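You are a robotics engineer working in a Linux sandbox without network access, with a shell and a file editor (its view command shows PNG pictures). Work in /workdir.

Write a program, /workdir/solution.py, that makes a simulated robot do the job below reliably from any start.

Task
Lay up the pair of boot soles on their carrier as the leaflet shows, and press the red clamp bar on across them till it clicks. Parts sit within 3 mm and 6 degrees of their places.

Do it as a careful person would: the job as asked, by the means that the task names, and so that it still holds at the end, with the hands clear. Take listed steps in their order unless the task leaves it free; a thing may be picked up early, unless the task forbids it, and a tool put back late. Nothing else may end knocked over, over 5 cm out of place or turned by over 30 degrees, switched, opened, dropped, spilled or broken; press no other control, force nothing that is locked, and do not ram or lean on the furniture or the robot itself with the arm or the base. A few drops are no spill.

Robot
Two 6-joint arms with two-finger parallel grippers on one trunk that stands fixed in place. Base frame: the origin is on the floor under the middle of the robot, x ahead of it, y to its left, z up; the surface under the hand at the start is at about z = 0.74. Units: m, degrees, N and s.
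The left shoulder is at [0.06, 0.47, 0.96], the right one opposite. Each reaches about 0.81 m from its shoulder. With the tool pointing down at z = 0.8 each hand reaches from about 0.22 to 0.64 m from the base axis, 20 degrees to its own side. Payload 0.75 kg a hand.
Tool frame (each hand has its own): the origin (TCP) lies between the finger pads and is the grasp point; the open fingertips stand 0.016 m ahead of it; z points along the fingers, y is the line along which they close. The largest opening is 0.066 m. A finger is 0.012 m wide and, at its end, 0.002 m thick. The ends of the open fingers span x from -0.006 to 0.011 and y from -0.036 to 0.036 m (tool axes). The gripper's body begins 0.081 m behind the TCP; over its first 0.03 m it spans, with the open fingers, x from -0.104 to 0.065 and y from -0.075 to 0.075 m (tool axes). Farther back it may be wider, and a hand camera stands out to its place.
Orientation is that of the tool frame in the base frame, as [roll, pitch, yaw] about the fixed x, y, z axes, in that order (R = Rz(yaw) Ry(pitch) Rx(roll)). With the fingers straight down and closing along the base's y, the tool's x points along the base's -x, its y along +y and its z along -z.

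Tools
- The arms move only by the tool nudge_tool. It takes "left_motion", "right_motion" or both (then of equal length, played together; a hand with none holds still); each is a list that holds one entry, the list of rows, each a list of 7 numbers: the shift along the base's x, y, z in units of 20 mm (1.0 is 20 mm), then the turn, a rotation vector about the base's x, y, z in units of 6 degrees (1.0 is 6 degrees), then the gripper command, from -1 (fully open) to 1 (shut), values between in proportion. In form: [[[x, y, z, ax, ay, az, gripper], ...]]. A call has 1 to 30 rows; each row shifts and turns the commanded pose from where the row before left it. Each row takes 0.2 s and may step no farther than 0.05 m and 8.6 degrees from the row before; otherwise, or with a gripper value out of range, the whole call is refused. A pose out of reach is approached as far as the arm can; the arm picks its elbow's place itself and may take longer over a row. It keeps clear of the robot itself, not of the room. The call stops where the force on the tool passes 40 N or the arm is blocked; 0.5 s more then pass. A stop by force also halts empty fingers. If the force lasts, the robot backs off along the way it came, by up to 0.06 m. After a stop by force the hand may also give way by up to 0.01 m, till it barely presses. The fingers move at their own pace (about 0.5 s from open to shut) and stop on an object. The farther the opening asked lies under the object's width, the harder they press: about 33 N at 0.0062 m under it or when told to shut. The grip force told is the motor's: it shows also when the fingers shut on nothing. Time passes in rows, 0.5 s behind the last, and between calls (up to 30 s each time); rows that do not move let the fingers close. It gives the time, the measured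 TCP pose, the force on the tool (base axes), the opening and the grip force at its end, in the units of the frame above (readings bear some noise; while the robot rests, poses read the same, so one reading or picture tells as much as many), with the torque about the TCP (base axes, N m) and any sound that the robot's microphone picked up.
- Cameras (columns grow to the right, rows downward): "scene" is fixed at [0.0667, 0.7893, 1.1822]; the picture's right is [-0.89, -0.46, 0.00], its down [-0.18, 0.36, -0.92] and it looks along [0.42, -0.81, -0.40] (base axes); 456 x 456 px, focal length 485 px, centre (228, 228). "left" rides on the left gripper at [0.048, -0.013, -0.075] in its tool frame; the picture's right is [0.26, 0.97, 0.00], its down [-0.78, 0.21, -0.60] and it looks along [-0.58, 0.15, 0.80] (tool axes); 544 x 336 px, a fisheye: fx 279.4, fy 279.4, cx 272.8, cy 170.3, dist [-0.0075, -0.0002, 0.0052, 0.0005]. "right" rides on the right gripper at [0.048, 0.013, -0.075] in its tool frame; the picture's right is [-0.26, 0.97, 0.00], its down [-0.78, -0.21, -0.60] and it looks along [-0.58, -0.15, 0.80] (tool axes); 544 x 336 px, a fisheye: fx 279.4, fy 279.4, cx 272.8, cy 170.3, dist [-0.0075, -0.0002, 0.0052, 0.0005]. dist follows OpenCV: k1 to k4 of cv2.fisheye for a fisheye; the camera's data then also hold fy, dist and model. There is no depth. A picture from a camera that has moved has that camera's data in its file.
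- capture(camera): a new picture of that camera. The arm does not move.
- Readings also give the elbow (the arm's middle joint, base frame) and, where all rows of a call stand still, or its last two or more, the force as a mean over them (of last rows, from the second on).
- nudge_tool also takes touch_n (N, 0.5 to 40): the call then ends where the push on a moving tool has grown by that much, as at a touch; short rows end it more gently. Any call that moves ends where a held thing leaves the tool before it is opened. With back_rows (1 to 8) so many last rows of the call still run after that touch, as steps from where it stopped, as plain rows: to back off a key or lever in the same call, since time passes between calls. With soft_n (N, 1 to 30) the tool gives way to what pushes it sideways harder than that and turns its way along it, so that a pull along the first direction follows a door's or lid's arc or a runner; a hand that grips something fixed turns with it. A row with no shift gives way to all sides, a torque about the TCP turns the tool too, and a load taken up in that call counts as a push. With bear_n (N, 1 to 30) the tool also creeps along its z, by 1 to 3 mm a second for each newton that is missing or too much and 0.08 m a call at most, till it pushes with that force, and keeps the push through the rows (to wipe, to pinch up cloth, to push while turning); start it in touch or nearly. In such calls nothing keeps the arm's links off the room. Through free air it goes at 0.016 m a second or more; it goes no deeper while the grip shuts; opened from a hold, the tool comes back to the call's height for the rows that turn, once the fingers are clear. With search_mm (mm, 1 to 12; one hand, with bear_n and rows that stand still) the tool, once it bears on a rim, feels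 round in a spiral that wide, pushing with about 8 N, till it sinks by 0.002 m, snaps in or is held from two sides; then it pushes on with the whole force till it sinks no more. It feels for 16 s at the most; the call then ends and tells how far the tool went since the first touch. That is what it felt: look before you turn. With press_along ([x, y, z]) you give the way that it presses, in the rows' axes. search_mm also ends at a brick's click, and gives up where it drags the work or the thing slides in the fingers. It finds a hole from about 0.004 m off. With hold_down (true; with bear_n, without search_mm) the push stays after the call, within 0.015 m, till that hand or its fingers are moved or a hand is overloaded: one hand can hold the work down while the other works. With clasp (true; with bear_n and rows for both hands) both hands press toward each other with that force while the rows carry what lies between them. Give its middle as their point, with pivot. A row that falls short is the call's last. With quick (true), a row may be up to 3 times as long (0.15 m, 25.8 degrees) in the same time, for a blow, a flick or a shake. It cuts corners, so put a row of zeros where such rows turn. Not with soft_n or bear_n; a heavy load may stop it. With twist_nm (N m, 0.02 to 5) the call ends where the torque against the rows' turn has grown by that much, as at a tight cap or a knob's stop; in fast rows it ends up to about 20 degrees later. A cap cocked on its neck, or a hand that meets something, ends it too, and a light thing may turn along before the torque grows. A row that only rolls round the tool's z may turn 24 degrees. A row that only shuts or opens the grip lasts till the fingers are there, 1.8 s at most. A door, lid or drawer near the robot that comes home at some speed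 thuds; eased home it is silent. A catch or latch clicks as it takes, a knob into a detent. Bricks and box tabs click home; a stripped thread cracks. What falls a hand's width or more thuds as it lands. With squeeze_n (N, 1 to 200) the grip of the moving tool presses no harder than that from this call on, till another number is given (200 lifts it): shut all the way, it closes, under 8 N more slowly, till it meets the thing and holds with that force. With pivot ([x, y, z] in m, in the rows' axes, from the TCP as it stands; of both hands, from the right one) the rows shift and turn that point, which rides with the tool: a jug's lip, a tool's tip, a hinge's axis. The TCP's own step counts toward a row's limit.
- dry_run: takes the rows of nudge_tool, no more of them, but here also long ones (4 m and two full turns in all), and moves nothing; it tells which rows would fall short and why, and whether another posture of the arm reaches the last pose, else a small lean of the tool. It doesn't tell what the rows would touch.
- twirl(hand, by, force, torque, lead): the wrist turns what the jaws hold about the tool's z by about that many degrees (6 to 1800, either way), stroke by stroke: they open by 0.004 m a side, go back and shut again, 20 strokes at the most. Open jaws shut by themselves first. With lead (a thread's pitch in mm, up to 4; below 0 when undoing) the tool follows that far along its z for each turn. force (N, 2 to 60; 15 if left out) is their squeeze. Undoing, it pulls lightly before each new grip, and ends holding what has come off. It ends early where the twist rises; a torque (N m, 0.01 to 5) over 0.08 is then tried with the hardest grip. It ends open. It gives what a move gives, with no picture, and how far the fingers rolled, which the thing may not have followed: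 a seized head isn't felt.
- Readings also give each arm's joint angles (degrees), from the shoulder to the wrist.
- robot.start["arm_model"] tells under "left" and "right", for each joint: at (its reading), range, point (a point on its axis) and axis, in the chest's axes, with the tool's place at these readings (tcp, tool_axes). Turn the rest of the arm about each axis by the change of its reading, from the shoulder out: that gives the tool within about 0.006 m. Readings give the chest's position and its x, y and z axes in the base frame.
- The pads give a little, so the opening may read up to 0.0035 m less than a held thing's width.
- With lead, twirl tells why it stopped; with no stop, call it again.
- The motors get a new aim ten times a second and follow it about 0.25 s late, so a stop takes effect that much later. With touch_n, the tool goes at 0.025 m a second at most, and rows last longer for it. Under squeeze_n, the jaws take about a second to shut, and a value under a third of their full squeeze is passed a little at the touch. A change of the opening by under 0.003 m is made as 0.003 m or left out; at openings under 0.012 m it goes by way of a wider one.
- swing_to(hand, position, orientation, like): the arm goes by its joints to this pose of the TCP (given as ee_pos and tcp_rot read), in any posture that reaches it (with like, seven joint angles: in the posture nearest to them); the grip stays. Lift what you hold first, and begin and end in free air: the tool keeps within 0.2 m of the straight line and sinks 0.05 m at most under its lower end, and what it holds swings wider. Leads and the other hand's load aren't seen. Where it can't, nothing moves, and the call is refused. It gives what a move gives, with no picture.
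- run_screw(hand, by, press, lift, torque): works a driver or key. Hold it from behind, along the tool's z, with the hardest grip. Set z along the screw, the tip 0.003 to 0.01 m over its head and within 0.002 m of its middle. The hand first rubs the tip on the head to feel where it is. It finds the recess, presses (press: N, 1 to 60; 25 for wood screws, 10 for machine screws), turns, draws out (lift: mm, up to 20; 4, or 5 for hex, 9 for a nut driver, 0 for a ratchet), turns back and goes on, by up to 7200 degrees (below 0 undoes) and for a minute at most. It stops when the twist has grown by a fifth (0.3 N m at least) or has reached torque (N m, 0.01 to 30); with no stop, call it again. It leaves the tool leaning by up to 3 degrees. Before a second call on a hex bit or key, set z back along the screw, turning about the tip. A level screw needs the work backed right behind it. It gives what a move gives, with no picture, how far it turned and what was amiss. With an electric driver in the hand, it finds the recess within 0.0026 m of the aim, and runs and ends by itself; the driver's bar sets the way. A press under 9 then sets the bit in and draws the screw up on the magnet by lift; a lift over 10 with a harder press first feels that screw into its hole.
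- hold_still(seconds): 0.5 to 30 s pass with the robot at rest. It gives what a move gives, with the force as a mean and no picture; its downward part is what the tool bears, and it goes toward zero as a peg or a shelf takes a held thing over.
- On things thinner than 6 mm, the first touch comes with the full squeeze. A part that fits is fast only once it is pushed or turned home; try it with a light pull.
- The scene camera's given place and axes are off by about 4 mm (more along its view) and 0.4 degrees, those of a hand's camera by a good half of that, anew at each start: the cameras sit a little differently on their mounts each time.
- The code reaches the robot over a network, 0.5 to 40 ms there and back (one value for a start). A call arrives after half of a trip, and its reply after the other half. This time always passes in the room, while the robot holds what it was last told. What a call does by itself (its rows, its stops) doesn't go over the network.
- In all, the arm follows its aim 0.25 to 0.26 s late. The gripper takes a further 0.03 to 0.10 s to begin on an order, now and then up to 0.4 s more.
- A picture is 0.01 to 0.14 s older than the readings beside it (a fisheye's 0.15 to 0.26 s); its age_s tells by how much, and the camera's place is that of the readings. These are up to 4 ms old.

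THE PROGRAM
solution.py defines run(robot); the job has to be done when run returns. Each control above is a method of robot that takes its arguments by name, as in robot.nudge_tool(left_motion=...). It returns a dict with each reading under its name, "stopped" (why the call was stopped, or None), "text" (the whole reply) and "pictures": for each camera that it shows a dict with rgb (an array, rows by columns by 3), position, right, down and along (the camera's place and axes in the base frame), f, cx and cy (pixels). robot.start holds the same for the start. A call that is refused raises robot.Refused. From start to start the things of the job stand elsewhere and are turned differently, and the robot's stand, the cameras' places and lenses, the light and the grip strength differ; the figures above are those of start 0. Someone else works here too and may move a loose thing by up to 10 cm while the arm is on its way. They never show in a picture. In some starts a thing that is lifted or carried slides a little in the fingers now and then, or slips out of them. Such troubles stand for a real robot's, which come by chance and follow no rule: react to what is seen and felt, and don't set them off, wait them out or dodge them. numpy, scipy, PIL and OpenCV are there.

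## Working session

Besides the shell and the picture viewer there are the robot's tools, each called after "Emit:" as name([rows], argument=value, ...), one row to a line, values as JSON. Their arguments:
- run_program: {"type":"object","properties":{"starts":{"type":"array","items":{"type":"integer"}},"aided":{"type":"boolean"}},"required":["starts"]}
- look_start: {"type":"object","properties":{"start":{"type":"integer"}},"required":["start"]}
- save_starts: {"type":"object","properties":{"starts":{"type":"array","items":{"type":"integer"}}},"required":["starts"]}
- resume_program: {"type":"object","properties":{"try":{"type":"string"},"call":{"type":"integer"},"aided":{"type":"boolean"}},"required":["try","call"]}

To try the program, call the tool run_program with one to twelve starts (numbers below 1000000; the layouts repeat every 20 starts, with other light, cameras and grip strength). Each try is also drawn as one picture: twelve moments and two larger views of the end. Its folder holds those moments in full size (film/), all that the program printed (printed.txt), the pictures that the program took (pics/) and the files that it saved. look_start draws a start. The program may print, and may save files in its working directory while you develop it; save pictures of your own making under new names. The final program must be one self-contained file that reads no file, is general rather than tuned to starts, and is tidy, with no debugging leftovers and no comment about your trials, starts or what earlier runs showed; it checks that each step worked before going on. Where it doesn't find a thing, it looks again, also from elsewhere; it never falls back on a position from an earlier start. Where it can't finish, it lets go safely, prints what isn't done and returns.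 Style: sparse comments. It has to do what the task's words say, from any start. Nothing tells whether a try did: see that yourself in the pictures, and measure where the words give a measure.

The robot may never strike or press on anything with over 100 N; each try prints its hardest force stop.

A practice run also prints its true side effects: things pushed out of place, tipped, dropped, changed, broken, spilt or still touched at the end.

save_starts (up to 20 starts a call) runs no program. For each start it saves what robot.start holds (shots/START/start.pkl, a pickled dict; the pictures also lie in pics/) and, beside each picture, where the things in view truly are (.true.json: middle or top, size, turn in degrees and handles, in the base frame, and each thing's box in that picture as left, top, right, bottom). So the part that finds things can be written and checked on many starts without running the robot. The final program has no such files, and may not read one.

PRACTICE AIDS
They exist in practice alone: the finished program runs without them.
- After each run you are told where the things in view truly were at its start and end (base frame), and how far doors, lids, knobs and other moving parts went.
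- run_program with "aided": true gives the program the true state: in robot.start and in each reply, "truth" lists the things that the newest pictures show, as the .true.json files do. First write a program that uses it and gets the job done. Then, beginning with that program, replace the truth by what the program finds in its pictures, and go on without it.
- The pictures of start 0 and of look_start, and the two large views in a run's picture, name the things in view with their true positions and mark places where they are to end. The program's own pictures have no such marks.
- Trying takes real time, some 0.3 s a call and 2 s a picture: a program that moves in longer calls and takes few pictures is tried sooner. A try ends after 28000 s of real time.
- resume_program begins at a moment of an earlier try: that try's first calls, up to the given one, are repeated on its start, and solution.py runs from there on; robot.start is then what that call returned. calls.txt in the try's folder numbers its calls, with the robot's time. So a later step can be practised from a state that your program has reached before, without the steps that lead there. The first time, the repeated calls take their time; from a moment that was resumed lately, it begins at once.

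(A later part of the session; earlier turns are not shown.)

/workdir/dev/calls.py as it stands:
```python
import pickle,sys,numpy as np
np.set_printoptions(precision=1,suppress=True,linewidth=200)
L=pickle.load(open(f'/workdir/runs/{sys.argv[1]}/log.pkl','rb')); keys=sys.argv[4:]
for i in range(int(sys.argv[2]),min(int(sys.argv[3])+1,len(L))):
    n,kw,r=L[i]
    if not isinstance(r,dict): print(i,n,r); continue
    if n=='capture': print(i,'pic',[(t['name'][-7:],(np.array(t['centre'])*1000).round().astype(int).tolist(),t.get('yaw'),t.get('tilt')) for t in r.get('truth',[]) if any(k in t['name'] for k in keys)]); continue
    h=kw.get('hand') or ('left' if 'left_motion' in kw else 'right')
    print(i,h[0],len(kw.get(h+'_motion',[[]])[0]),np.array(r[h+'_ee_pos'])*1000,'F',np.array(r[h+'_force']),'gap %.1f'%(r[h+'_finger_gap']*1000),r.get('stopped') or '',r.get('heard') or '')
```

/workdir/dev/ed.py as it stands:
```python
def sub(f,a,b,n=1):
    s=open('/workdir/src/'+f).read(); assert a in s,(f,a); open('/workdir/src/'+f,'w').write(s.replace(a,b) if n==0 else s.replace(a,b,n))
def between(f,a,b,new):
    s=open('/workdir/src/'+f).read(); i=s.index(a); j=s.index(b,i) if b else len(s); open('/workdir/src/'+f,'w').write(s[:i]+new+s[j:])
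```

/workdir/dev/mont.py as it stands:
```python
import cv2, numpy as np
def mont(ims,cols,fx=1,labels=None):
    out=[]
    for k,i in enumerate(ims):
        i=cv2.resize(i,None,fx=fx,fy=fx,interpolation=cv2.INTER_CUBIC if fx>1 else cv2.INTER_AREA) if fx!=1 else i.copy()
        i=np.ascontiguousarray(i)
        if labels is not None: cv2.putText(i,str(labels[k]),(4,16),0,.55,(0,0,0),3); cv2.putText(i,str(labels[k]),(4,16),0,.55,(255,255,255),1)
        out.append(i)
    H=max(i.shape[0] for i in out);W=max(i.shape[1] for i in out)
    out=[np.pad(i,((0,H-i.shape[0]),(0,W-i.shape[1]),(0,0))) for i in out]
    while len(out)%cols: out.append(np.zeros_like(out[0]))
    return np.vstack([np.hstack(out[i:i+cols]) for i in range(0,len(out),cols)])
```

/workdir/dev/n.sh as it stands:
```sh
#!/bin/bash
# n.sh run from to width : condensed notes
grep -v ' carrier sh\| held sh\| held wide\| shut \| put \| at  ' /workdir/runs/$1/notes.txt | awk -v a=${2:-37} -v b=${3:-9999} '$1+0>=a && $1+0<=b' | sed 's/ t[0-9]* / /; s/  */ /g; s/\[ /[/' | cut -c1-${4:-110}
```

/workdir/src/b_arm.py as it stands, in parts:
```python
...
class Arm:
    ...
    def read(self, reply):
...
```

Emit:
run_program(starts=[41,42,46,49,50,51,52,53,55,56,58,59], aided=true)

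```text
start 41: the program ran to its end; ended at 136 s after 47 calls; force stops 0; side effects: none; picture: runs/021_start41/film.png
truly, at the start (base frame, m): sole carrier middle [0.538, -0.05, 0.769], turned -90.0 degrees; heel counter middle [0.396, 0.161, 0.775], turned 35.0 degrees; toe guard middle [0.69, 0.163, 0.765], turned 176.0 degrees; heel cushion middle [0.498, 0.131, 0.754], turned -25.0 degrees; nylon shank middle [0.56, 0.228, 0.754], turned -94.0 degrees; forefoot pad middle [0.583, 0.15, 0.754], turned -90.0 degrees; left insole middle [0.538, -0.429, 0.763], turned -90.0 degrees; heel counter middle [0.43, -0.272, 0.775], turned 78.0 degrees; toe guard middle [0.714, -0.285, 0.764], turned -98.0 degrees; heel cushion middle [0.532, -0.279, 0.754], turned 85.0 degrees; nylon shank middle [0.528, -0.328, 0.754], turned -90.0 degrees; forefoot pad middle [0.619, -0.246, 0.754], turned -176.0 degrees; right insole middle [0.537, 0.329, 0.763], turned -90.0 degrees; clamp bar middle [0.573, -0.514, 0.756], turned -178.0 degrees; sole parts board middle [0.538, 0.24, 0.75], turned -90.0 degrees; sole parts board middle [0.538, -0.36, 0.75], turned -90.0 degrees
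truly, at the end (base frame, m): sole carrier middle [0.509, -0.056, 0.769], turned -91.0 degrees; heel counter middle [0.396, 0.161, 0.775], turned 35.0 degrees; toe guard middle [0.69, 0.163, 0.765], turned 176.0 degrees; heel cushion middle [0.498, 0.131, 0.754], turned -25.0 degrees; nylon shank middle [0.56, 0.228, 0.754], turned -94.0 degrees; forefoot pad middle [0.583, 0.15, 0.754], turned -90.0 degrees; left insole middle [0.538, -0.429, 0.763], turned -90.0 degrees; heel counter middle [0.43, -0.272, 0.775], turned 78.0 degrees; toe guard middle [0.714, -0.285, 0.764], turned -98.0 degrees; heel cushion middle [0.532, -0.279, 0.754], turned 85.0 degrees; nylon shank middle [0.528, -0.328, 0.754], turned -90.0 degrees; forefoot pad middle [0.619, -0.246, 0.754], turned -176.0 degrees; right insole middle [0.537, 0.329, 0.763], turned -90.0 degrees; clamp bar middle [0.573, -0.514, 0.756], turned -178.0 degrees; sole parts board middle [0.538, 0.24, 0.75], turned -90.0 degrees; sole parts board middle [0.538, -0.36, 0.75], turned -90.0 degrees
 key=norm) * views[-1].lost:
                  ~~~~~~~~~~~~~~~~~~~~~~~~~~~~~~~~~~~~~~~~~~~~~~~~~~~~~~~~~~~~~~~~~~~~~^~~~~~~~~~~~~~~~
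TypeError: can't multiply sequence by non-int of type 'numpy.bool'

start 42: the program ran to its end; ended at 611 s after 278 calls; force stops 0; side effects: none; picture: runs/021_start42/film.png
truly, at the start (base frame, m): sole carrier middle [0.488, 0.0, 0.769], turned -90.0 degrees; heel counter middle [0.306, 0.216, 0.772], turned 90.0 degrees; toe guard middle [0.613, 0.208, 0.766], turned -90.0 degrees; heel cushion middle [0.433, 0.175, 0.754], turned -123.0 degrees; nylon shank middle [0.505, 0.285, 0.754], turned 119.0 degrees; forefoot pad middle [0.532, 0.211, 0.754], turned 170.0 degrees; left insole middle [0.488, -0.379, 0.763], turned -90.0 degrees; heel counter middle [0.32, -0.196, 0.775], turned 99.0 degrees; toe guard middle [0.66, -0.2, 0.764], turned 177.0 degrees; heel cushion middle [0.458, -0.195, 0.754], turned -90.0 degrees; nylon shank middle [0.454, -0.289, 0.754], turned -173.0 degrees; forefoot pad middle [0.541, -0.244, 0.754], turned 165.0 degrees; right insole middle [0.487, 0.379, 0.763], turned -90.0 degrees; clamp bar middle [0.488, -0.452, 0.756], turned -180.0 degrees; sole parts board middle [0.488, 0.29, 0.75], turned -90.0 degrees; sole parts board middle [0.488, -0.31, 0.75], turned -90.0 degrees
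truly, at the end (base frame, m): sole carrier middle [0.489, 0.003, 0.769], turned -90.0 degrees; heel counter middle [0.371, 0.076, 0.798], turned -89.0 degrees; toe guard middle [0.605, 0.062, 0.789], turned -96.0 degrees; heel cushion middle [0.384, 0.076, 0.777], turned -122.0 degrees; nylon shank middle [0.466, 0.077, 0.777], turned 88.0 degrees; forefoot pad middle [0.558, 0.067, 0.777], turned -97.0 degrees; left insole middle [0.488, -0.379, 0.763], turned -90.0 degrees; heel counter middle [0.371, -0.072, 0.798], turned -90.0 degrees; toe guard middle [0.604, -0.057, 0.795], turned -85.0 degrees; heel cushion middle [0.385, -0.072, 0.777], turned -89.0 degrees; nylon shank middle [0.467, -0.072, 0.777], turned 93.0 degrees; forefoot pad middle [0.558, -0.061, 0.777], turned -82.0 degrees; right insole middle [0.487, 0.379, 0.763], turned -90.0 degrees; clamp bar middle [0.488, -0.452, 0.756], turned -180.0 degrees; sole parts board middle [0.488, 0.29, 0.75], turned -90.0 degrees; sole parts board middle [0.488, -0.31, 0.75], turned -90.0 degrees
 key=norm) * views[-1].lost:
                  ~~~~~~~~~~~~~~~~~~~~~~~~~~~~~~~~~~~~~~~~~~~~~~~~~~~~~~~~~~~~~~~~~~~~~^~~~~~~~~~~~~~~~
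TypeError: can't multiply sequence by non-int of type 'numpy.bool'

start 46: the program ran to its end; ended at 138 s after 48 calls; force stops 0; side effects: none; picture: runs/021_start46/film.png
truly, at the start (base frame, m): sole carrier middle [0.538, 0.05, 0.769], turned -90.0 degrees; heel counter middle [0.413, 0.271, 0.775], turned 76.0 degrees; toe guard middle [0.663, 0.258, 0.766], turned -90.0 degrees; heel cushion middle [0.508, 0.245, 0.754], turned -90.0 degrees; nylon shank middle [0.528, 0.328, 0.754], turned -90.0 degrees; forefoot pad middle [0.583, 0.25, 0.754], turned -90.0 degrees; left insole middle [0.548, -0.336, 0.763], turned -89.0 degrees; heel counter middle [0.411, -0.162, 0.775], turned -167.0 degrees; toe guard middle [0.693, -0.175, 0.766], turned 117.0 degrees; heel cushion middle [0.525, -0.192, 0.754], turned -54.0 degrees; nylon shank middle [0.442, -0.275, 0.754], turned 86.0 degrees; forefoot pad middle [0.59, -0.156, 0.754], turned -89.0 degrees; right insole middle [0.537, 0.429, 0.763], turned -90.0 degrees; clamp bar middle [0.55, -0.409, 0.756], turned -179.0 degrees
truly, at the end (base frame, m): sole carrier middle [0.508, 0.055, 0.769], turned -89.0 degrees; heel counter middle [0.413, 0.271, 0.775], turned 76.0 degrees; toe guard middle [0.663, 0.258, 0.766], turned -90.0 degrees; heel cushion middle [0.508, 0.245, 0.754], turned -90.0 degrees; nylon shank middle [0.528, 0.328, 0.754], turned -90.0 degrees; forefoot pad middle [0.583, 0.25, 0.754], turned -90.0 degrees; left insole middle [0.548, -0.336, 0.763], turned -89.0 degrees; heel counter middle [0.411, -0.162, 0.775], turned -167.0 degrees; toe guard middle [0.693, -0.175, 0.766], turned 117.0 degrees; heel cushion middle [0.525, -0.192, 0.754],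 turned -54.0 degrees; nylon shank middle [0.442, -0.275, 0.754], turned 86.0 degrees; forefoot pad middle [0.59, -0.156, 0.754], turned -89.0 degrees; right insole middle [0.537, 0.429, 0.763], turned -90.0 degrees; clamp bar middle [0.55, -0.409, 0.756], turned -179.0 degrees; sole parts board middle [0.547, -0.267, 0.75], turned -89.0 degrees; sole parts board middle [0.538, 0.34, 0.75], turned -90.0 degrees
 key=norm) * views[-1].lost:
                  ~~~~~~~~~~~~~~~~~~~~~~~~~~~~~~~~~~~~~~~~~~~~~~~~~~~~~~~~~~~~~~~~~~~~~^~~~~~~~~~~~~~~~
TypeError: can't multiply sequence by non-int of type 'numpy.bool'

start 49: the program ran to its end; ended at 162 s after 59 calls; force stops 0; side effects: none; picture: runs/021_start49/film.png
truly, at the start (base frame, m): sole carrier middle [0.488, 0.0, 0.769], turned -90.0 degrees; heel counter middle [0.32, 0.202, 0.773], turned 166.0 degrees; toe guard middle [0.613, 0.208, 0.766], turned -90.0 degrees; heel cushion middle [0.458, 0.195, 0.754], turned -90.0 degrees; nylon shank middle [0.478, 0.278, 0.754], turned -90.0 degrees; forefoot pad middle [0.533, 0.2, 0.754], turned -90.0 degrees; left insole middle [0.487, -0.379, 0.763], turned -90.0 degrees; heel counter middle [0.35, -0.22, 0.775], turned 52.0 degrees; toe guard middle [0.627, -0.252, 0.766], turned 12.0 degrees; heel cushion middle [0.465, -0.219, 0.754], turned -80.0 degrees; nylon shank middle [0.469, -0.301, 0.754], turned -160.0 degrees; forefoot pad middle [0.533, -0.2, 0.754], turned -90.0 degrees; right insole middle [0.487, 0.379, 0.763], turned -90.0 degrees; clamp bar middle [0.488, -0.452, 0.756], turned -180.0 degrees; sole parts board middle [0.488, 0.29, 0.75], turned -90.0 degrees; sole parts board middle [0.488, -0.31, 0.75],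 turned -90.0 degrees
truly, at the end (base frame, m): sole carrier middle [0.488, 0.0, 0.769], turned -90.0 degrees; heel counter middle [0.32, 0.202, 0.773], turned 166.0 degrees; toe guard middle [0.613, 0.208, 0.766], turned -90.0 degrees; heel cushion middle [0.41, 0.105, 0.786], turned -90.0 degrees; nylon shank middle [0.478, 0.278, 0.754], turned -90.0 degrees; forefoot pad middle [0.533, 0.2, 0.754], turned -90.0 degrees; left insole middle [0.487, -0.379, 0.763], turned -90.0 degrees; heel counter middle [0.35, -0.22, 0.775], turned 52.0 degrees; toe guard middle [0.627, -0.252, 0.766], turned 12.0 degrees; heel cushion middle [0.465, -0.219, 0.754], turned -80.0 degrees; nylon shank middle [0.469, -0.301, 0.754], turned -160.0 degrees; forefoot pad middle [0.533, -0.2, 0.754], turned -90.0 degrees; right insole middle [0.487, 0.379, 0.763], turned -90.0 degrees; clamp bar middle [0.488, -0.452, 0.756], turned -180.0 degrees; sole parts board middle [0.488, -0.31, 0.75], turned -90.0 degrees; sole parts board middle [0.488, 0.29, 0.75], turned -90.0 degrees
 key=norm) * views[-1].lost:
                  ~~~~~~~~~~~~~~~~~~~~~~~~~~~~~~~~~~~~~~~~~~~~~~~~~~~~~~~~~~~~~~~~~~~~~^~~~~~~~~~~~~~~~
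TypeError: can't multiply sequence by non-int of type 'numpy.bool'

start 50: the program ran to its end; ended at 312 s after 128 calls; force stops 0; side effects: none; picture: runs/021_start50/film.png
truly, at the start (base frame, m): sole carrier middle [0.488, 0.05, 0.769], turned -90.0 degrees; heel counter middle [0.368, 0.255, 0.775], turned -90.0 degrees; toe guard middle [0.636, 0.297, 0.766], turned -77.0 degrees; heel cushion middle [0.44, 0.231, 0.754], turned 156.0 degrees; nylon shank middle [0.506, 0.332, 0.754], turned 50.0 degrees; forefoot pad middle [0.533, 0.25, 0.754], turned -90.0 degrees; left insole middle [0.487, -0.329, 0.763], turned -90.0 degrees; heel counter middle [0.334, -0.15, 0.774], turned -1.0 degrees; toe guard middle [0.622, -0.202, 0.766], turned 68.0 degrees; heel cushion middle [0.47, -0.143, 0.754], turned 83.0 degrees; nylon shank middle [0.412, -0.248, 0.754], turned 57.0 degrees; forefoot pad middle [0.533, -0.15, 0.754], turned -90.0 degrees; right insole middle [0.487, 0.429, 0.763], turned -90.0 degrees; clamp bar middle [0.488, -0.402, 0.756], turned -180.0 degrees; sole parts board middle [0.488, 0.34, 0.75], turned -90.0 degrees; sole parts board middle [0.488, -0.26, 0.75], turned -90.0 degrees
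truly, at the end (base frame, m): sole carrier middle [0.488, 0.05, 0.769], turned -90.0 degrees; heel counter middle [0.368, 0.255, 0.775], turned -90.0 degrees; toe guard middle [0.636, 0.297, 0.766], turned -77.0 degrees; heel cushion middle [0.384, 0.124, 0.777], turned 156.0 degrees; nylon shank middle [0.466, 0.124, 0.777], turned -93.0 degrees; forefoot pad middle [0.533, 0.25, 0.754], turned -90.0 degrees; left insole middle [0.487, -0.329, 0.763], turned -90.0 degrees; heel counter middle [0.334, -0.15, 0.774], turned -1.0 degrees; toe guard middle [0.622, -0.202, 0.766], turned 68.0 degrees; heel cushion middle [0.383, -0.024, 0.777], turned 83.0 degrees; nylon shank middle [0.466, -0.024, 0.777], turned -89.0 degrees; forefoot pad middle [0.533, -0.15, 0.754], turned -90.0 degrees; right insole middle [0.487, 0.429, 0.763], turned -90.0 degrees; clamp bar middle [0.488, -0.402, 0.756], turned 180.0 degrees; sole parts board middle [0.488, 0.34, 0.75], turned -90.0 degrees; sole parts board middle [0.488, -0.26, 0.75], turned -90.0 degrees
 key=norm) * views[-1].lost:
                  ~~~~~~~~~~~~~~~~~~~~~~~~~~~~~~~~~~~~~~~~~~~~~~~~~~~~~~~~~~~~~~~~~~~~~^~~~~~~~~~~~~~~~
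TypeError: can't multiply sequence by non-int of type 'numpy.bool'

start 51: the program ran to its end; ended at 500 s after 223 calls; force stops 0; side effects: none; picture: runs/021_start51/film.png
truly, at the start (base frame, m): sole carrier middle [0.488, 0.0, 0.769], turned -90.0 degrees; heel counter middle [0.365, 0.238, 0.775], turned -136.0 degrees; toe guard middle [0.613, 0.208, 0.766], turned -90.0 degrees; heel cushion middle [0.458, 0.195, 0.754], turned -90.0 degrees; nylon shank middle [0.478, 0.278, 0.754], turned -90.0 degrees; forefoot pad middle [0.533, 0.2, 0.754], turned -90.0 degrees; left insole middle [0.488, -0.386, 0.763], turned -90.0 degrees; heel counter middle [0.337, -0.225, 0.775], turned 176.0 degrees; toe guard middle [0.641, -0.221, 0.765], turned 1.0 degrees; heel cushion middle [0.444, -0.223, 0.754], turned -64.0 degrees; nylon shank middle [0.478, -0.285, 0.754], turned -90.0 degrees; forefoot pad middle [0.535, -0.22, 0.754], turned 72.0 degrees; right insole middle [0.487, 0.379, 0.763], turned -90.0 degrees; clamp bar middle [0.488, -0.459, 0.756], turned -180.0 degrees; sole parts board middle [0.488, -0.317, 0.75], turned -90.0 degrees; sole parts board middle [0.488, 0.29, 0.75], turned -90.0 degrees
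truly, at the end (base frame, m): sole carrier middle [0.488, 0.001, 0.769], turned -90.0 degrees; heel counter middle [0.371, 0.075, 0.798], turned -90.0 degrees; toe guard middle [0.613, 0.208, 0.766], turned -90.0 degrees; heel cushion middle [0.384, 0.074, 0.777], turned -90.0 degrees; nylon shank middle [0.465, 0.075, 0.777], turned -92.0 degrees; forefoot pad middle [0.557, 0.064, 0.777], turned -98.0 degrees; left insole middle [0.488, -0.386, 0.763], turned -90.0 degrees; heel counter middle [0.34, -0.224, 0.775], turned -179.0 degrees; toe guard middle [0.641, -0.221, 0.765], turned 1.0 degrees; heel cushion middle [0.383, -0.074, 0.777], turned -64.0 degrees; nylon shank middle [0.466, -0.074, 0.777], turned 92.0 degrees; forefoot pad middle [0.557, -0.063, 0.777], turned -83.0 degrees; right insole middle [0.487, 0.379, 0.763], turned -90.0 degrees; clamp bar middle [0.488, -0.459, 0.756], turned -180.0 degrees; sole parts board middle [0.488, 0.29, 0.75], turned -90.0 degrees; sole parts board middle [0.488, -0.317, 0.75], turned -90.0 degrees
 key=norm) * views[-1].lost:
                  ~~~~~~~~~~~~~~~~~~~~~~~~~~~~~~~~~~~~~~~~~~~~~~~~~~~~~~~~~~~~~~~~~~~~~^~~~~~~~~~~~~~~~
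TypeError: can't multiply sequence by non-int of type 'numpy.bool'

start 52: the program ran to its end; ended at 262 s after 88 calls; force stops 0; side effects: none; picture: runs/021_start52/film.png
truly, at the start (base frame, m): sole carrier middle [0.488, 0.0, 0.769], turned -90.0 degrees; heel counter middle [0.316, 0.229, 0.774], turned -57.0 degrees; toe guard middle [0.613, 0.208, 0.766], turned -90.0 degrees; heel cushion middle [0.458, 0.195, 0.754], turned -90.0 degrees; nylon shank middle [0.524, 0.299, 0.754], turned 66.0 degrees; forefoot pad middle [0.533, 0.2, 0.754], turned -90.0 degrees; left insole middle [0.487, -0.379, 0.763], turned -90.0 degrees; heel counter middle [0.368, -0.205, 0.775], turned -90.0 degrees; toe guard middle [0.671, -0.216, 0.764], turned 134.0 degrees; heel cushion middle [0.458, -0.195, 0.754], turned -90.0 degrees; nylon shank middle [0.392, -0.303, 0.754], turned 135.0 degrees; forefoot pad middle [0.564, -0.228, 0.754], turned -4.0 degrees; right insole middle [0.487, 0.379, 0.763], turned -90.0 degrees; clamp bar middle [0.488, -0.452, 0.756], turned -180.0 degrees; sole parts board middle [0.488, -0.31, 0.75], turned -90.0 degrees; sole parts board middle [0.488, 0.29, 0.75], turned -90.0 degrees
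truly, at the end (base frame, m): sole carrier middle [0.488, 0.0, 0.769], turned -90.0 degrees; heel counter middle [0.316, 0.229, 0.774], turned -57.0 degrees; toe guard middle [0.613, 0.208, 0.766], turned -90.0 degrees; heel cushion middle [0.458, 0.195, 0.754], turned -90.0 degrees; nylon shank middle [0.524, 0.299, 0.754], turned 66.0 degrees; forefoot pad middle [0.533, 0.2, 0.754], turned -90.0 degrees; left insole middle [0.487, -0.379, 0.763], turned -90.0 degrees; heel counter middle [0.368, -0.205, 0.775], turned -90.0 degrees; toe guard middle [0.671, -0.216, 0.764], turned 134.0 degrees; heel cushion middle [0.458, -0.195, 0.754], turned -90.0 degrees; nylon shank middle [0.392, -0.303, 0.754], turned 135.0 degrees; forefoot pad middle [0.564, -0.228, 0.754], turned -4.0 degrees; right insole middle [0.487, 0.379, 0.763], turned -90.0 degrees; clamp bar middle [0.488, -0.452, 0.756], turned -180.0 degrees; sole parts board middle [0.488, 0.29, 0.75], turned -90.0 degrees; sole parts board middle [0.488, -0.31, 0.75], turned -90.0 degrees
 key=norm) * views[-1].lost:
                  ~~~~~~~~~~~~~~~~~~~~~~~~~~~~~~~~~~~~~~~~~~~~~~~~~~~~~~~~~~~~~~~~~~~~~^~~~~~~~~~~~~~~~
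TypeError: can't multiply sequence by non-int of type 'numpy.bool'

start 53: the program ran to its end; ended at 131 s after 47 calls; force stops 0; side effects: none; picture: runs/021_start53/film.png
truly, at the start (base frame, m): sole carrier middle [0.538, 0.0, 0.769], turned -90.0 degrees; heel counter middle [0.401, 0.231, 0.775], turned 149.0 degrees; toe guard middle [0.663, 0.208, 0.766], turned -90.0 degrees; heel cushion middle [0.508, 0.195, 0.754], turned -90.0 degrees; nylon shank middle [0.528, 0.278, 0.754], turned -90.0 degrees; forefoot pad middle [0.583, 0.2, 0.754], turned -90.0 degrees; left insole middle [0.537, -0.379, 0.763], turned -90.0 degrees; heel counter middle [0.418, -0.205, 0.775], turned -90.0 degrees; toe guard middle [0.705, -0.247, 0.766], turned 72.0 degrees; heel cushion middle [0.515, -0.175, 0.754], turned 127.0 degrees; nylon shank middle [0.549, -0.282, 0.754], turned -135.0 degrees; forefoot pad middle [0.583, -0.2, 0.754], turned -90.0 degrees; right insole middle [0.537, 0.379, 0.763], turned -90.0 degrees; clamp bar middle [0.538, -0.452, 0.756], turned -180.0 degrees; sole parts board middle [0.538, 0.29, 0.75], turned -90.0 degrees; sole parts board middle [0.538, -0.31, 0.75], turned -90.0 degrees
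truly, at the end (base frame, m): sole carrier middle [0.51, -0.004, 0.769], turned -91.0 degrees; heel counter middle [0.401, 0.231, 0.775], turned 149.0 degrees; toe guard middle [0.663, 0.208, 0.766], turned -90.0 degrees; heel cushion middle [0.508, 0.195, 0.754], turned -90.0 degrees; nylon shank middle [0.528, 0.278, 0.754], turned -90.0 degrees; forefoot pad middle [0.583, 0.2, 0.754], turned -90.0 degrees; left insole middle [0.537, -0.379, 0.763], turned -90.0 degrees; heel counter middle [0.418, -0.205, 0.775], turned -90.0 degrees; toe guard middle [0.705, -0.247, 0.766], turned 72.0 degrees; heel cushion middle [0.515, -0.175, 0.754], turned 127.0 degrees; nylon shank middle [0.549, -0.282, 0.754], turned -135.0 degrees; forefoot pad middle [0.583, -0.2, 0.754], turned -90.0 degrees; right insole middle [0.537, 0.379, 0.763], turned -90.0 degrees; clamp bar middle [0.538, -0.452, 0.756], turned -180.0 degrees; sole parts board middle [0.538, 0.29, 0.75], turned -90.0 degrees; sole parts board middle [0.538, -0.31, 0.75], turned -90.0 degrees
 key=norm) * views[-1].lost:
                  ~~~~~~~~~~~~~~~~~~~~~~~~~~~~~~~~~~~~~~~~~~~~~~~~~~~~~~~~~~~~~~~~~~~~~^~~~~~~~~~~~~~~~
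TypeError: can't multiply sequence by non-int of type 'numpy.bool'

start 55: the program ran to its end; ended at 719 s after 340 calls; force stops 0; side effects: none; picture: runs/021_start55/film.png
truly, at the start (base frame, m): sole carrier middle [0.488, 0.1, 0.769], turned -90.0 degrees; heel counter middle [0.341, 0.334, 0.775], turned -112.0 degrees; toe guard middle [0.613, 0.308, 0.766], turned -90.0 degrees; heel cushion middle [0.458, 0.295, 0.754], turned -90.0 degrees; nylon shank middle [0.488, 0.394, 0.754], turned -121.0 degrees; forefoot pad middle [0.533, 0.3, 0.754], turned -90.0 degrees; left insole middle [0.487, -0.279, 0.763], turned -90.0 degrees; heel counter middle [0.334, -0.111, 0.775], turned -77.0 degrees; toe guard middle [0.647, -0.146, 0.763], turned -47.0 degrees; heel cushion middle [0.418, -0.129, 0.754], turned -15.0 degrees; nylon shank middle [0.478, -0.178, 0.754], turned -90.0 degrees; forefoot pad middle [0.533, -0.1, 0.754], turned -90.0 degrees; right insole middle [0.487, 0.479, 0.763], turned -90.0 degrees; clamp bar middle [0.488, -0.352, 0.756], turned -180.0 degrees; sole parts board middle [0.488, -0.21, 0.75], turned -90.0 degrees; sole parts board middle [0.488, 0.39, 0.75], turned -90.0 degrees
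truly, at the end (base frame, m): sole carrier middle [0.494, 0.099, 0.769], turned -90.0 degrees; heel counter middle [0.376, 0.172, 0.798], turned -90.0 degrees; toe guard middle [0.61, 0.158, 0.789], turned -96.0 degrees; heel cushion middle [0.388, 0.172, 0.777], turned -89.0 degrees; nylon shank middle [0.47, 0.173, 0.777], turned 88.0 degrees; forefoot pad middle [0.563, 0.164, 0.777], turned -96.0 degrees; left insole middle [0.487, -0.279, 0.763], turned -90.0 degrees; heel counter middle [0.377, 0.024, 0.798], turned -90.0 degrees; toe guard middle [0.484, -0.094, 0.766], turned -59.0 degrees; heel cushion middle [0.391, 0.024, 0.777], turned -14.0 degrees; nylon shank middle [0.472, 0.024, 0.777], turned -87.0 degrees; forefoot pad middle [0.564, 0.035, 0.777], turned -82.0 degrees; right insole middle [0.487, 0.479, 0.763], turned -90.0 degrees; clamp bar middle [0.488, -0.352, 0.756], turned -180.0 degrees; sole parts board middle [0.488, -0.21, 0.75], turned -90.0 degrees; sole parts board middle [0.488, 0.39, 0.75], turned -90.0 degrees
 key=norm) * views[-1].lost:
                  ~~~~~~~~~~~~~~~~~~~~~~~~~~~~~~~~~~~~~~~~~~~~~~~~~~~~~~~~~~~~~~~~~~~~~^~~~~~~~~~~~~~~~
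TypeError: can't multiply sequence by non-int of type 'numpy.bool'

start 56: the program ran to its end; ended at 668 s after 305 calls; force stops 0; side effects: none; picture: runs/021_start56/film.png
truly, at the start (base frame, m): sole carrier middle [0.438, -0.05, 0.769], turned -90.0 degrees; heel counter middle [0.318, 0.155, 0.775], turned -90.0 degrees; toe guard middle [0.578, 0.183, 0.766], turned -173.0 degrees; heel cushion middle [0.393, 0.137, 0.754], turned -31.0 degrees; nylon shank middle [0.425, 0.243, 0.754], turned 72.0 degrees; forefoot pad middle [0.483, 0.15, 0.754], turned -90.0 degrees; left insole middle [0.482, -0.452, 0.763], turned -81.0 degrees; heel counter middle [0.301, -0.287, 0.775], turned 22.0 degrees; toe guard middle [0.612, -0.253, 0.764], turned -176.0 degrees; heel cushion middle [0.423, -0.275, 0.754], turned -81.0 degrees; nylon shank middle [0.531, -0.373, 0.754], turned -98.0 degrees; forefoot pad middle [0.498, -0.268, 0.754], turned -81.0 degrees; right insole middle [0.437, 0.329, 0.763], turned -90.0 degrees; clamp bar middle [0.511, -0.529, 0.756], turned 14.0 degrees; sole parts board middle [0.471, -0.384, 0.75], turned -81.0 degrees; sole parts board middle [0.438, 0.24, 0.75], turned -90.0 degrees
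truly, at the end (base frame, m): sole carrier middle [0.438, -0.05, 0.769], turned -90.0 degrees; heel counter middle [0.32, 0.024, 0.798], turned -90.0 degrees; toe guard middle [0.555, 0.008, 0.789], turned -97.0 degrees; heel cushion middle [0.334, 0.024, 0.777], turned -31.0 degrees; nylon shank middle [0.416, 0.025, 0.777], turned -92.0 degrees; forefoot pad middle [0.508, 0.014, 0.777], turned -98.0 degrees; left insole middle [0.482, -0.452, 0.763], turned -81.0 degrees; heel counter middle [0.32, -0.124, 0.798], turned -91.0 degrees; toe guard middle [0.556, -0.113, 0.798], turned -86.0 degrees; heel cushion middle [0.334, -0.124, 0.777], turned -81.0 degrees; nylon shank middle [0.416, -0.125, 0.777], turned 92.0 degrees; forefoot pad middle [0.508, -0.114, 0.777], turned -83.0 degrees; right insole middle [0.437, 0.329, 0.763], turned -90.0 degrees; clamp bar middle [0.511, -0.529, 0.756], turned 14.0 degrees; sole parts board middle [0.438, 0.24, 0.75], turned -90.0 degrees; sole parts board middle [0.471, -0.384, 0.75], turned -81.0 degrees
 key=norm) * views[-1].lost:
                  ~~~~~~~~~~~~~~~~~~~~~~~~~~~~~~~~~~~~~~~~~~~~~~~~~~~~~~~~~~~~~~~~~~~~~^~~~~~~~~~~~~~~~
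TypeError: can't multiply sequence by non-int of type 'numpy.bool'

start 58: the program ran to its end; ended at 142 s after 49 calls; force stops 0; side effects: none; picture: runs/021_start58/film.png
truly, at the start (base frame, m): sole carrier middle [0.538, 0.05, 0.769], turned -90.0 degrees; heel counter middle [0.418, 0.255, 0.775], turned -90.0 degrees; toe guard middle [0.663, 0.258, 0.766], turned -90.0 degrees; heel cushion middle [0.513, 0.237, 0.754], turned 44.0 degrees; nylon shank middle [0.528, 0.328, 0.754], turned -90.0 degrees; forefoot pad middle [0.583, 0.25, 0.754], turned -90.0 degrees; left insole middle [0.576, -0.354, 0.763], turned -90.0 degrees; heel counter middle [0.414, -0.172, 0.773], turned 11.0 degrees; toe guard middle [0.703, -0.183, 0.766], turned -90.0 degrees; heel cushion middle [0.548, -0.17, 0.754], turned -90.0 degrees; nylon shank middle [0.522, -0.268, 0.754], turned 131.0 degrees; forefoot pad middle [0.622, -0.175, 0.754], turned -90.0 degrees; right insole middle [0.537, 0.429, 0.763], turned -90.0 degrees; clamp bar middle [0.577, -0.427, 0.756], turned 180.0 degrees; sole parts board middle [0.538, 0.34, 0.75], turned -90.0 degrees
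truly, at the end (base frame, m): sole carrier middle [0.508, 0.055, 0.769], turned -90.0 degrees; heel counter middle [0.418, 0.255, 0.775], turned -90.0 degrees; toe guard middle [0.663, 0.258, 0.766], turned -90.0 degrees; heel cushion middle [0.513, 0.237, 0.754], turned 44.0 degrees; nylon shank middle [0.528, 0.328, 0.754], turned -90.0 degrees; forefoot pad middle [0.583, 0.25, 0.754], turned -90.0 degrees; left insole middle [0.576, -0.354, 0.763], turned -90.0 degrees; heel counter middle [0.414, -0.172, 0.773], turned 11.0 degrees; toe guard middle [0.703, -0.183, 0.766], turned -90.0 degrees; heel cushion middle [0.548, -0.17, 0.754], turned -90.0 degrees; nylon shank middle [0.522, -0.268, 0.754], turned 131.0 degrees; forefoot pad middle [0.622, -0.175, 0.754], turned -90.0 degrees; right insole middle [0.537, 0.429, 0.763], turned -90.0 degrees; clamp bar middle [0.577, -0.427, 0.756], turned 180.0 degrees; sole parts board middle [0.577, -0.285, 0.75], turned -90.0 degrees; sole parts board middle [0.538, 0.34, 0.75], turned -90.0 degrees
 key=norm) * views[-1].lost:
                  ~~~~~~~~~~~~~~~~~~~~~~~~~~~~~~~~~~~~~~~~~~~~~~~~~~~~~~~~~~~~~~~~~~~~~^~~~~~~~~~~~~~~~
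TypeError: can't multiply sequence by non-int of type 'numpy.bool'

start 59: the program ran to its end; ended at 359 s after 146 calls; force stops 0; side effects: none; picture: runs/021_start59/film.png
truly, at the start (base frame, m): sole carrier middle [0.488, -0.05, 0.769], turned -90.0 degrees; heel counter middle [0.349, 0.226, 0.775], turned 96.0 degrees; toe guard middle [0.613, 0.158, 0.766], turned -90.0 degrees; heel cushion middle [0.389, 0.129, 0.754], turned 142.0 degrees; nylon shank middle [0.525, 0.214, 0.754], turned 75.0 degrees; forefoot pad middle [0.533, 0.15, 0.754], turned -90.0 degrees; left insole middle [0.487, -0.429, 0.763], turned -90.0 degrees; heel counter middle [0.325, -0.285, 0.775], turned 108.0 degrees; toe guard middle [0.661, -0.292, 0.763], turned -5.0 degrees; heel cushion middle [0.454, -0.269, 0.754], turned -169.0 degrees; nylon shank middle [0.44, -0.348, 0.754], turned -106.0 degrees; forefoot pad middle [0.533, -0.25, 0.754], turned -90.0 degrees; right insole middle [0.487, 0.329, 0.763], turned -90.0 degrees; clamp bar middle [0.421, -0.528, 0.754], turned 170.0 degrees; sole parts board middle [0.488, -0.36, 0.75], turned -90.0 degrees; sole parts board middle [0.488, 0.24, 0.75], turned -90.0 degrees
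truly, at the end (base frame, m): sole carrier middle [0.488, -0.05, 0.769], turned -90.0 degrees; heel counter middle [0.35, 0.226, 0.775], turned 96.0 degrees; toe guard middle [0.614, 0.158, 0.766], turned -90.0 degrees; heel cushion middle [0.384, 0.023, 0.777], turned 136.0 degrees; nylon shank middle [0.466, 0.024, 0.777], turned -93.0 degrees; forefoot pad middle [0.559, 0.153, 0.754], turned -90.0 degrees; left insole middle [0.487, -0.429, 0.763], turned -90.0 degrees; heel counter middle [0.325, -0.285, 0.775], turned 108.0 degrees; toe guard middle [0.661, -0.292, 0.763], turned -5.0 degrees; heel cushion middle [0.384, -0.124, 0.777], turned -169.0 degrees; nylon shank middle [0.466, -0.125, 0.777], turned 92.0 degrees; forefoot pad middle [0.533, -0.25, 0.754], turned -90.0 degrees; right insole middle [0.488, 0.329, 0.763], turned -90.0 degrees; clamp bar middle [0.421, -0.528, 0.754], turned 170.0 degrees; sole parts board middle [0.488, -0.36, 0.75], turned -90.0 degrees; sole parts board middle [0.489, 0.24, 0.75], turned -90.0 degrees
 key=norm) * views[-1].lost:
                  ~~~~~~~~~~~~~~~~~~~~~~~~~~~~~~~~~~~~~~~~~~~~~~~~~~~~~~~~~~~~~~~~~~~~~^~~~~~~~~~~~~~~~
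TypeError: can't multiply sequence by non-int of type 'numpy.bool'
```

```bash
cd /workdir; python3 - <<'E'
exec(open('/workdir/dev/ed.py').read())
sub('g_job.py','key=norm) * views[-1].lost:','key=norm) if views[-1].lost else ():')
E
python3 dev/s.py '021*' | grep -v '^  \|^Traceb\|^TypeE\|^$'
```

```text
== 021_start41
 | 36 reach | 40 post
== 021_start42
36 lehecu l10 p1 i | 55 rihecu r10 p2 i | 82 lesh l10 p1 i | 103 rish r10 p1 i | 123 lefopa l25 p1 i | 145 rifopa r25 p2 i | 169 leheco l10 p2 i | 194 riheco r10 p1 i | 216 letogu l30 p1 i | 236 ritogu r40 p5 i[-2.0 -0.8 7.4 w0.7] i[-2.6 -1.8 7.7 w0.7] <276 the right toe guard does not sit in its place>
== 021_start46
 | 36 reach | 41 post
== 021_start49
36 lehecu l10 <45 SLIP>
== 021_start50
36 lehecu l10 p1 i | 56 rihecu r10 p2 i | 82 lesh l10 l10 p1 i | 103 rish r15 <113 SLIP>
== 021_start51
36 lehecu l10 p3 i | 64 rihecu r10 p3 i | 92 lesh l10 p1 i | 114 rish r10 p1 i | 135 lefopa l25 p1 i | 155 rifopa r25 p1 i | 175 leheco l10 p1 i | 195 riheco r10 <205 the right heel counter is not seen in the hand>
== 021_start52
47 lehecu l10 <86 the left heel cushion is not to be seen>
== 021_start53
 | 36 reach | 40 post
== 021_start55
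36 lehecu l10 p1 i | 56 rihecu r10 p1 i | 78 lesh l10 p1 i | 99 rish r25 p8 i | 148 lefopa l10 p1 i | 167 rifopa r15 p1 l35 p1 i | 208 leheco l10 p1 i | 227 riheco r10 p4 i | 260 letogu l25 l25 p8 i | 309 ritogu r30 p1 l35 <338 the fingers missed the right toe guard>
== 021_start56
36 lehecu l10 l10 p2 i | 61 rihecu r10 p1 i | 81 lesh l10 l10 p1 i | 104 rish r5 p2 i | 128 lefopa l25 l25 p2 i | 154 rifopa r10 p1 i | 173 leheco l10 p2 i | 196 riheco r10 p1 i | 218 letogu l20 l20 p1 l35 p1 i | 260 ritogu r20 p6 i[1.8 -3.9 7.8 w0.6] i[1.7 -4.5 9.2 w0.7] <303 the right toe guard does not sit in its place>
== 021_start58
 | 36 reach | 42 post
== 021_start59
42 lehecu l10 l10 p1 i | 73 rihecu r10 p1 i | 93 lesh l10 p1 i | 115 rish r10 p1 i | 135 lefopa l35 <142 SLIP>
```

```bash
cd /workdir && dev/n.sh 021_start52 0 90 150 | grep -v ' carrier ' | head -70; ls runs/021_start52/pics | head -30
```

```text
5 fingers sh0.81 n108 [0.55 -0.04 1.02]
19 left heel cushion sh0.91 n128 [-0.64 -2.66 -0.51 -0.04 0.07 0. 0.91 0.08]
19 left shank sh0.83 n330 [0.69 -1.04 0.12 -0.24 0.21 -4.32 0.83 0.32]
19 left forefoot pad sh0.95 n234 [2.78 -0.14 -0.65 0.1 0.12 0.21 0.95 0.15]
19 left forefoot pad sh0.74 n231 [1.7 -0.98 -0.98 -0.22 0.38 9.43 0.74 0.44]
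19 left heel counter sh0.81 n288 [-4.95 -1.59 -0.42 -1. -18.17 5.22 0.81 18.19]
19 left toe guard sh0.87 n394 [-1.46 0.76 -2.32 -0.81 -0.38 0.53 0.87 0.9 ]
19 left insole sh0.57 n402 [-0.95 3.24 -1.33 0.2 -1.59 -2.88 0.57 1.61]
19 right insole sh0.89 n406 [1.04 -0.1 -0.1 -1.64 -0.34 0.34 0.89 1.68]
22 fingers sh0.87 n108 [2.56 -1.04 -1.52]
36 right heel cushion sh0.31 n60 [-6.03 -2.82 0.98 0. -0. 0.01 0.31 0. ]
36 right heel cushion sh0.16 n60 [-6.29 -4.43 0.82 -0. -0.02 -0.01 0.16 0.02]
36 right shank sh0.95 n245 [-0.73 0.51 -1.26 0.25 0.06 -3.65 0.95 0.26]
36 right forefoot pad sh0.92 n288 [1.91 1.55 0.63 0.24 0.01 -3.26 0.92 0.24]
36 right forefoot pad sh0.71 n288 [1.2 2.79 0.43 -0.08 -0.32 -12.84 0.71 0.32]
36 right heel counter sh0.85 n370 [0.81 -1.84 -0.75 0.04 -0.82 1.03 0.85 0.82]
36 right toe guard sh0.91 n368 [-3.73 0.37 -1.16 0.8 5.1 -4.39 0.91 5.16]
36 right toe guard sh0.38 n366 [-7.31 1.79 0.31 -0.05 0.5 -20.19 0.38 0.5 ]
36 left insole sh0.95 n418 [-1.47 0.68 -0.24 1.86 -0.42 0.92 0.95 1.91]
36 clamp bar sh0.97 n216 [0.33 -2.55 -2.04 0.09 0.17 1.04 0.97 0.19]
36 clamp bar sh0.92 n213 [4.35 -2.75 -2.02 0.05 0.11 1.08 0.92 0.12]
43 right heel cushion sh0.89 n68 [-2.02 -0.81 1.53 0.09 0.12 -0.02 0.89 0.14]
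43 right heel cushion sh0.79 n47 [0.94 0.44 -5.49 -0.04 0.04 -0. 0.79 0.06]
47 right heel cushion sh0.85 n51 [-0.71 -0.55 2.19 13.44 5.87 -0.17 0.85 14.79]
47 plan left heel cushion left 0.2 10
49 left heel cushion sh0.34 n19 [2.81 7.3 -1.1 -0. 0.03 -0.01 0. 0.11]
55 left heel cushion sh0.38 n60 [-6.38 -1.26 0. -0.06 -0.06 0.04 0.38 0.09]
55 left heel cushion sh0.39 n60 [-6.22 -1.94 -0.03 -0.06 -0.07 0.02 0.39 0.09]
55 left heel cushion sh0.35 n60 [-5.76 -3.27 -0.2 -0.04 -0.08 0.01 0.35 0.09]
59 left heel cushion sh0.16 n120 [0.32 -0.47 -1.63 0.05 0.04 0. 0.03 0.03]
61 left heel cushion sh0.18 n180 [-1.91 -1.4 1.38 -0.01 -0.03 0. 0.02 0.06]
61 left heel cushion sh0.32 n180 [1.63 3.27 0.18 0.25 0.13 3.08 0.28 86.24]
67 left heel cushion sh0.44 n42 [-2.64 -3.39 -2.93 -0.02 -0.03 0.02 0. 0.04]
67 left heel cushion sh0.39 n50 [-2.04 -6.35 -0.48 0.02 0. 0. 0. 0.02]
80 left heel cushion sh0.17 n60 [1.3 -7.37 0.15 0.02 0. -0.01 0.17 0.02]
80 left heel cushion sh0.30 n88 [14.56 6.88 0.26 0.02 -0.06 0.03 0.3 0.06]
80 left heel cushion sh0.29 n82 [9.52 5. 3.22 -0. -0.1 -0.02 0.29 0.1 ]
84 left heel cushion sh0.19 n120 [-4.95 -6.78 -1.15 -0. -0.04 -0.02 0.05 0.11]
86 left heel cushion sh0.14 n180 [1.96 -1.93 3.9 0.06 -0.01 0.03 0.03 0.14]
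86 left heel cushion sh0.18 n180 [4.64 -1.88 3.77 0.02 0.3 -18.18 0.15 78.11]
86 TROUBLE the left heel cushion is not to be seen
Traceback (most recent call last):
 File "solution.py", line 1550, in run
 try: _run(Recorder(robot))
 ~~~~^^^^^^^^^^^^^^^^^
 File "solution.py", line 1521, in run
 job.work()
 ~~~~~~~~^^
 File "solution.py", line 1514, in work
 self.persist(8, self.advance)
 ~~~~~~~~~~~~^^^^^^^^^^^^^^^^^
 File "solution.py", line 1481, in persist
 self.recover()
 ~~~~~~~~~~~~^^
 File "solution.py", line 1469, in recover
 self.regain_carrier(self.busy)
 ~~~~~~~~~~~~~~~~~~~^^^^^^^^^^^
 File "solution.py", line 1129, in regain_carrier
 for offset in sorted(box(range(-100, 101, 20), range(-100, 101, 20), 0), key=norm) * views[-1].lost:
 ~~~~~~~~~~~~~~~~~~~~~~~~~~~~~~~~~~~~~~~~~~~~~~~~~~~~~~~~~~~~~~~~~~~~~^~~~~~~~~~~~~~~~
TypeError: can't multiply sequence by non-int of type 'numpy.bool'

000_left.json
000_left.png
000_right.json
000_right.png
000_scene.json
000_scene.png
006_left.json
006_left.png
009_left.json
009_left.png
012_left.json
012_left.png
016_left.json
016_left.png
020_left.json
020_left.png
023_left.json
023_left.png
026_left.json
026_left.png
031_right.json
031_right.png
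034_right.json
034_right.png
037_right.json
037_right.png
041_right.json
041_right.png
045_right.json
045_right.png
```

```bash
cd /workdir && python3 dev/replay.py 021_start52 19:cushion 36:cushion 47:cushion 49:cushion 55:cushion 59:cushion; python3 dev/calls.py 021_start52 17 58 cushion | cut -c1-200
```

```text
17 pic [('cushion', [458, 195, 754], -90.0, 0), ('cushion', [458, -195, 754], -90.0, 0)]
18 l 25 [519.6 192.1 986.3] F [-4.2  1.6 -1.9] gap 66.1  
19 pic [('cushion', [458, 195, 754], -90.0, 0), ('cushion', [458, -195, 754], -90.0, 0)]
20 l 13 [484.3 226.5 987.8] F [ 0.  -0.9 -0.4] gap 66.1  
21 r 29 [ 450.5  -23.  1003.4] F [ 0.6  0.2 -0.1] gap 66.1  
22 pic [('cushion', [458, 195, 754], -90.0, 0), ('cushion', [458, -195, 754], -90.0, 0)]
23 r 30 [403.9 -93.6 899.2] F [-1.3 -1.3 -0.8] gap 66.1  
24 pic [('cushion', [458, 195, 754], -90.0, 0), ('cushion', [458, -195, 754], -90.0, 0)]
25 r 22 [ 518.2 -118.5  882.9] F [-2.6 -2.8 -0.7] gap 66.1  
26 pic [('cushion', [458, 195, 754], -90.0, 0), ('cushion', [458, -195, 754], -90.0, 0)]
27 r 30 [504.9 -52.2 880.2] F [0.1 0.6 1.1] gap 66.1  
28 r 6 [502.2 -49.1 879. ] F [-3.6 -1.8 -0.2] gap 66.1  
29 pic [('cushion', [458, 195, 754], -90.0, 0), ('cushion', [458, -195, 754], -90.0, 0)]
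30 r 30 [ 489.3 -297.6  967.3] F [5.  1.7 0.9] gap 66.1  
31 r 11 [ 460.8 -352.3  985.9] F [1.5 0.8 0.7] gap 66.1  
32 pic [('cushion', [458, 195, 754], -90.0, 0), ('cushion', [458, -195, 754], -90.0, 0)]
33 r 26 [ 394.7 -336.4  986.8] F [-0.4  0.4 -0.2] gap 66.1  
34 pic [('cushion', [458, 195, 754], -90.0, 0), ('cushion', [458, -195, 754], -90.0, 0)]
35 r 25 [ 524.9 -200.6  985.9] F [1.  0.2 0.2] gap 66.1  
36 pic [('cushion', [458, 195, 754], -90.0, 0), ('cushion', [458, -195, 754], -90.0, 0)]
37 r 13 [ 487.9 -233.8  989.6] F [ 0.  -0.1 -1.1] gap 66.1  
38 l 13 [499.9 195.6 945. ] F [ 1.2 -0.8 -0.5] gap 66.1  
39 pic [('cushion', [458, 195, 754], -90.0, 0), ('cushion', [458, -195, 754], -90.0, 0)]
40 l 25 [404.6 298.7 951.4] F [ 0.2 -0.7  0.3] gap 66.1  
41 pic [('cushion', [458, 195, 754], -90.0, 0), ('cushion', [458, -195, 754], -90.0, 0)]
42 l 26 [520.1 375.9 946.7] F [-1.7  0.2 -1.2] gap 66.1  
43 pic [('cushion', [458, 195, 754], -90.0, 0), ('cushion', [458, -195, 754], -90.0, 0)]
44 l 18 [482.8 235.7 874.7] F [ 0.8 -0.4  0.4] gap 66.1  
45 pic [('cushion', [458, 195, 754], -90.0, 0), ('cushion', [458, -195, 754], -90.0, 0)]
46 l 25 [410.2 206.3 875.4] F [-1.9  0.8 -1.6] gap 66.1  
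47 pic [('cushion', [458, 195, 754], -90.0, 0), ('cushion', [458, -195, 754], -90.0, 0)]
48 l 22 [450.7 187.9 809.9] F [ 0.7  0.  -0.4] gap 66.1  
49 pic [('cushion', [458, 195, 754], -90.0, 0), ('cushion', [458, -195, 754], -90.0, 0)]
50 l 18 [381.4 123.5 947.6] F [-0.8  3.  -1.2] gap 66.1  
51 pic [('cushion', [458, 195, 754], -90.0, 0), ('cushion', [458, -195, 754], -90.0, 0)]
52 l 26 [407.4 262.7 949.5] F [-0.8  0.3  0.1] gap 66.1  
53 pic [('cushion', [458, 195, 754], -90.0, 0), ('cushion', [458, -195, 754], -90.0, 0)]
54 l 24 [537.7 213.1 946.9] F [-1.7  0.6 -1.2] gap 66.1  
55 pic [('cushion', [458, 195, 754], -90.0, 0), ('cushion', [458, -195, 754], -90.0, 0)]
56 l 24 [313.7  35.1 862.5] F [ 1.5 -1.3 -0.3] gap 66.1  
57 pic [('cushion', [458, 195, 754], -90.0, 0), ('cushion', [458, -195, 754], -90.0, 0)]
58 l 25 [245.2  71.3 864.5] F [ 1.1 -1.9 -0.9] gap 66.1  
```

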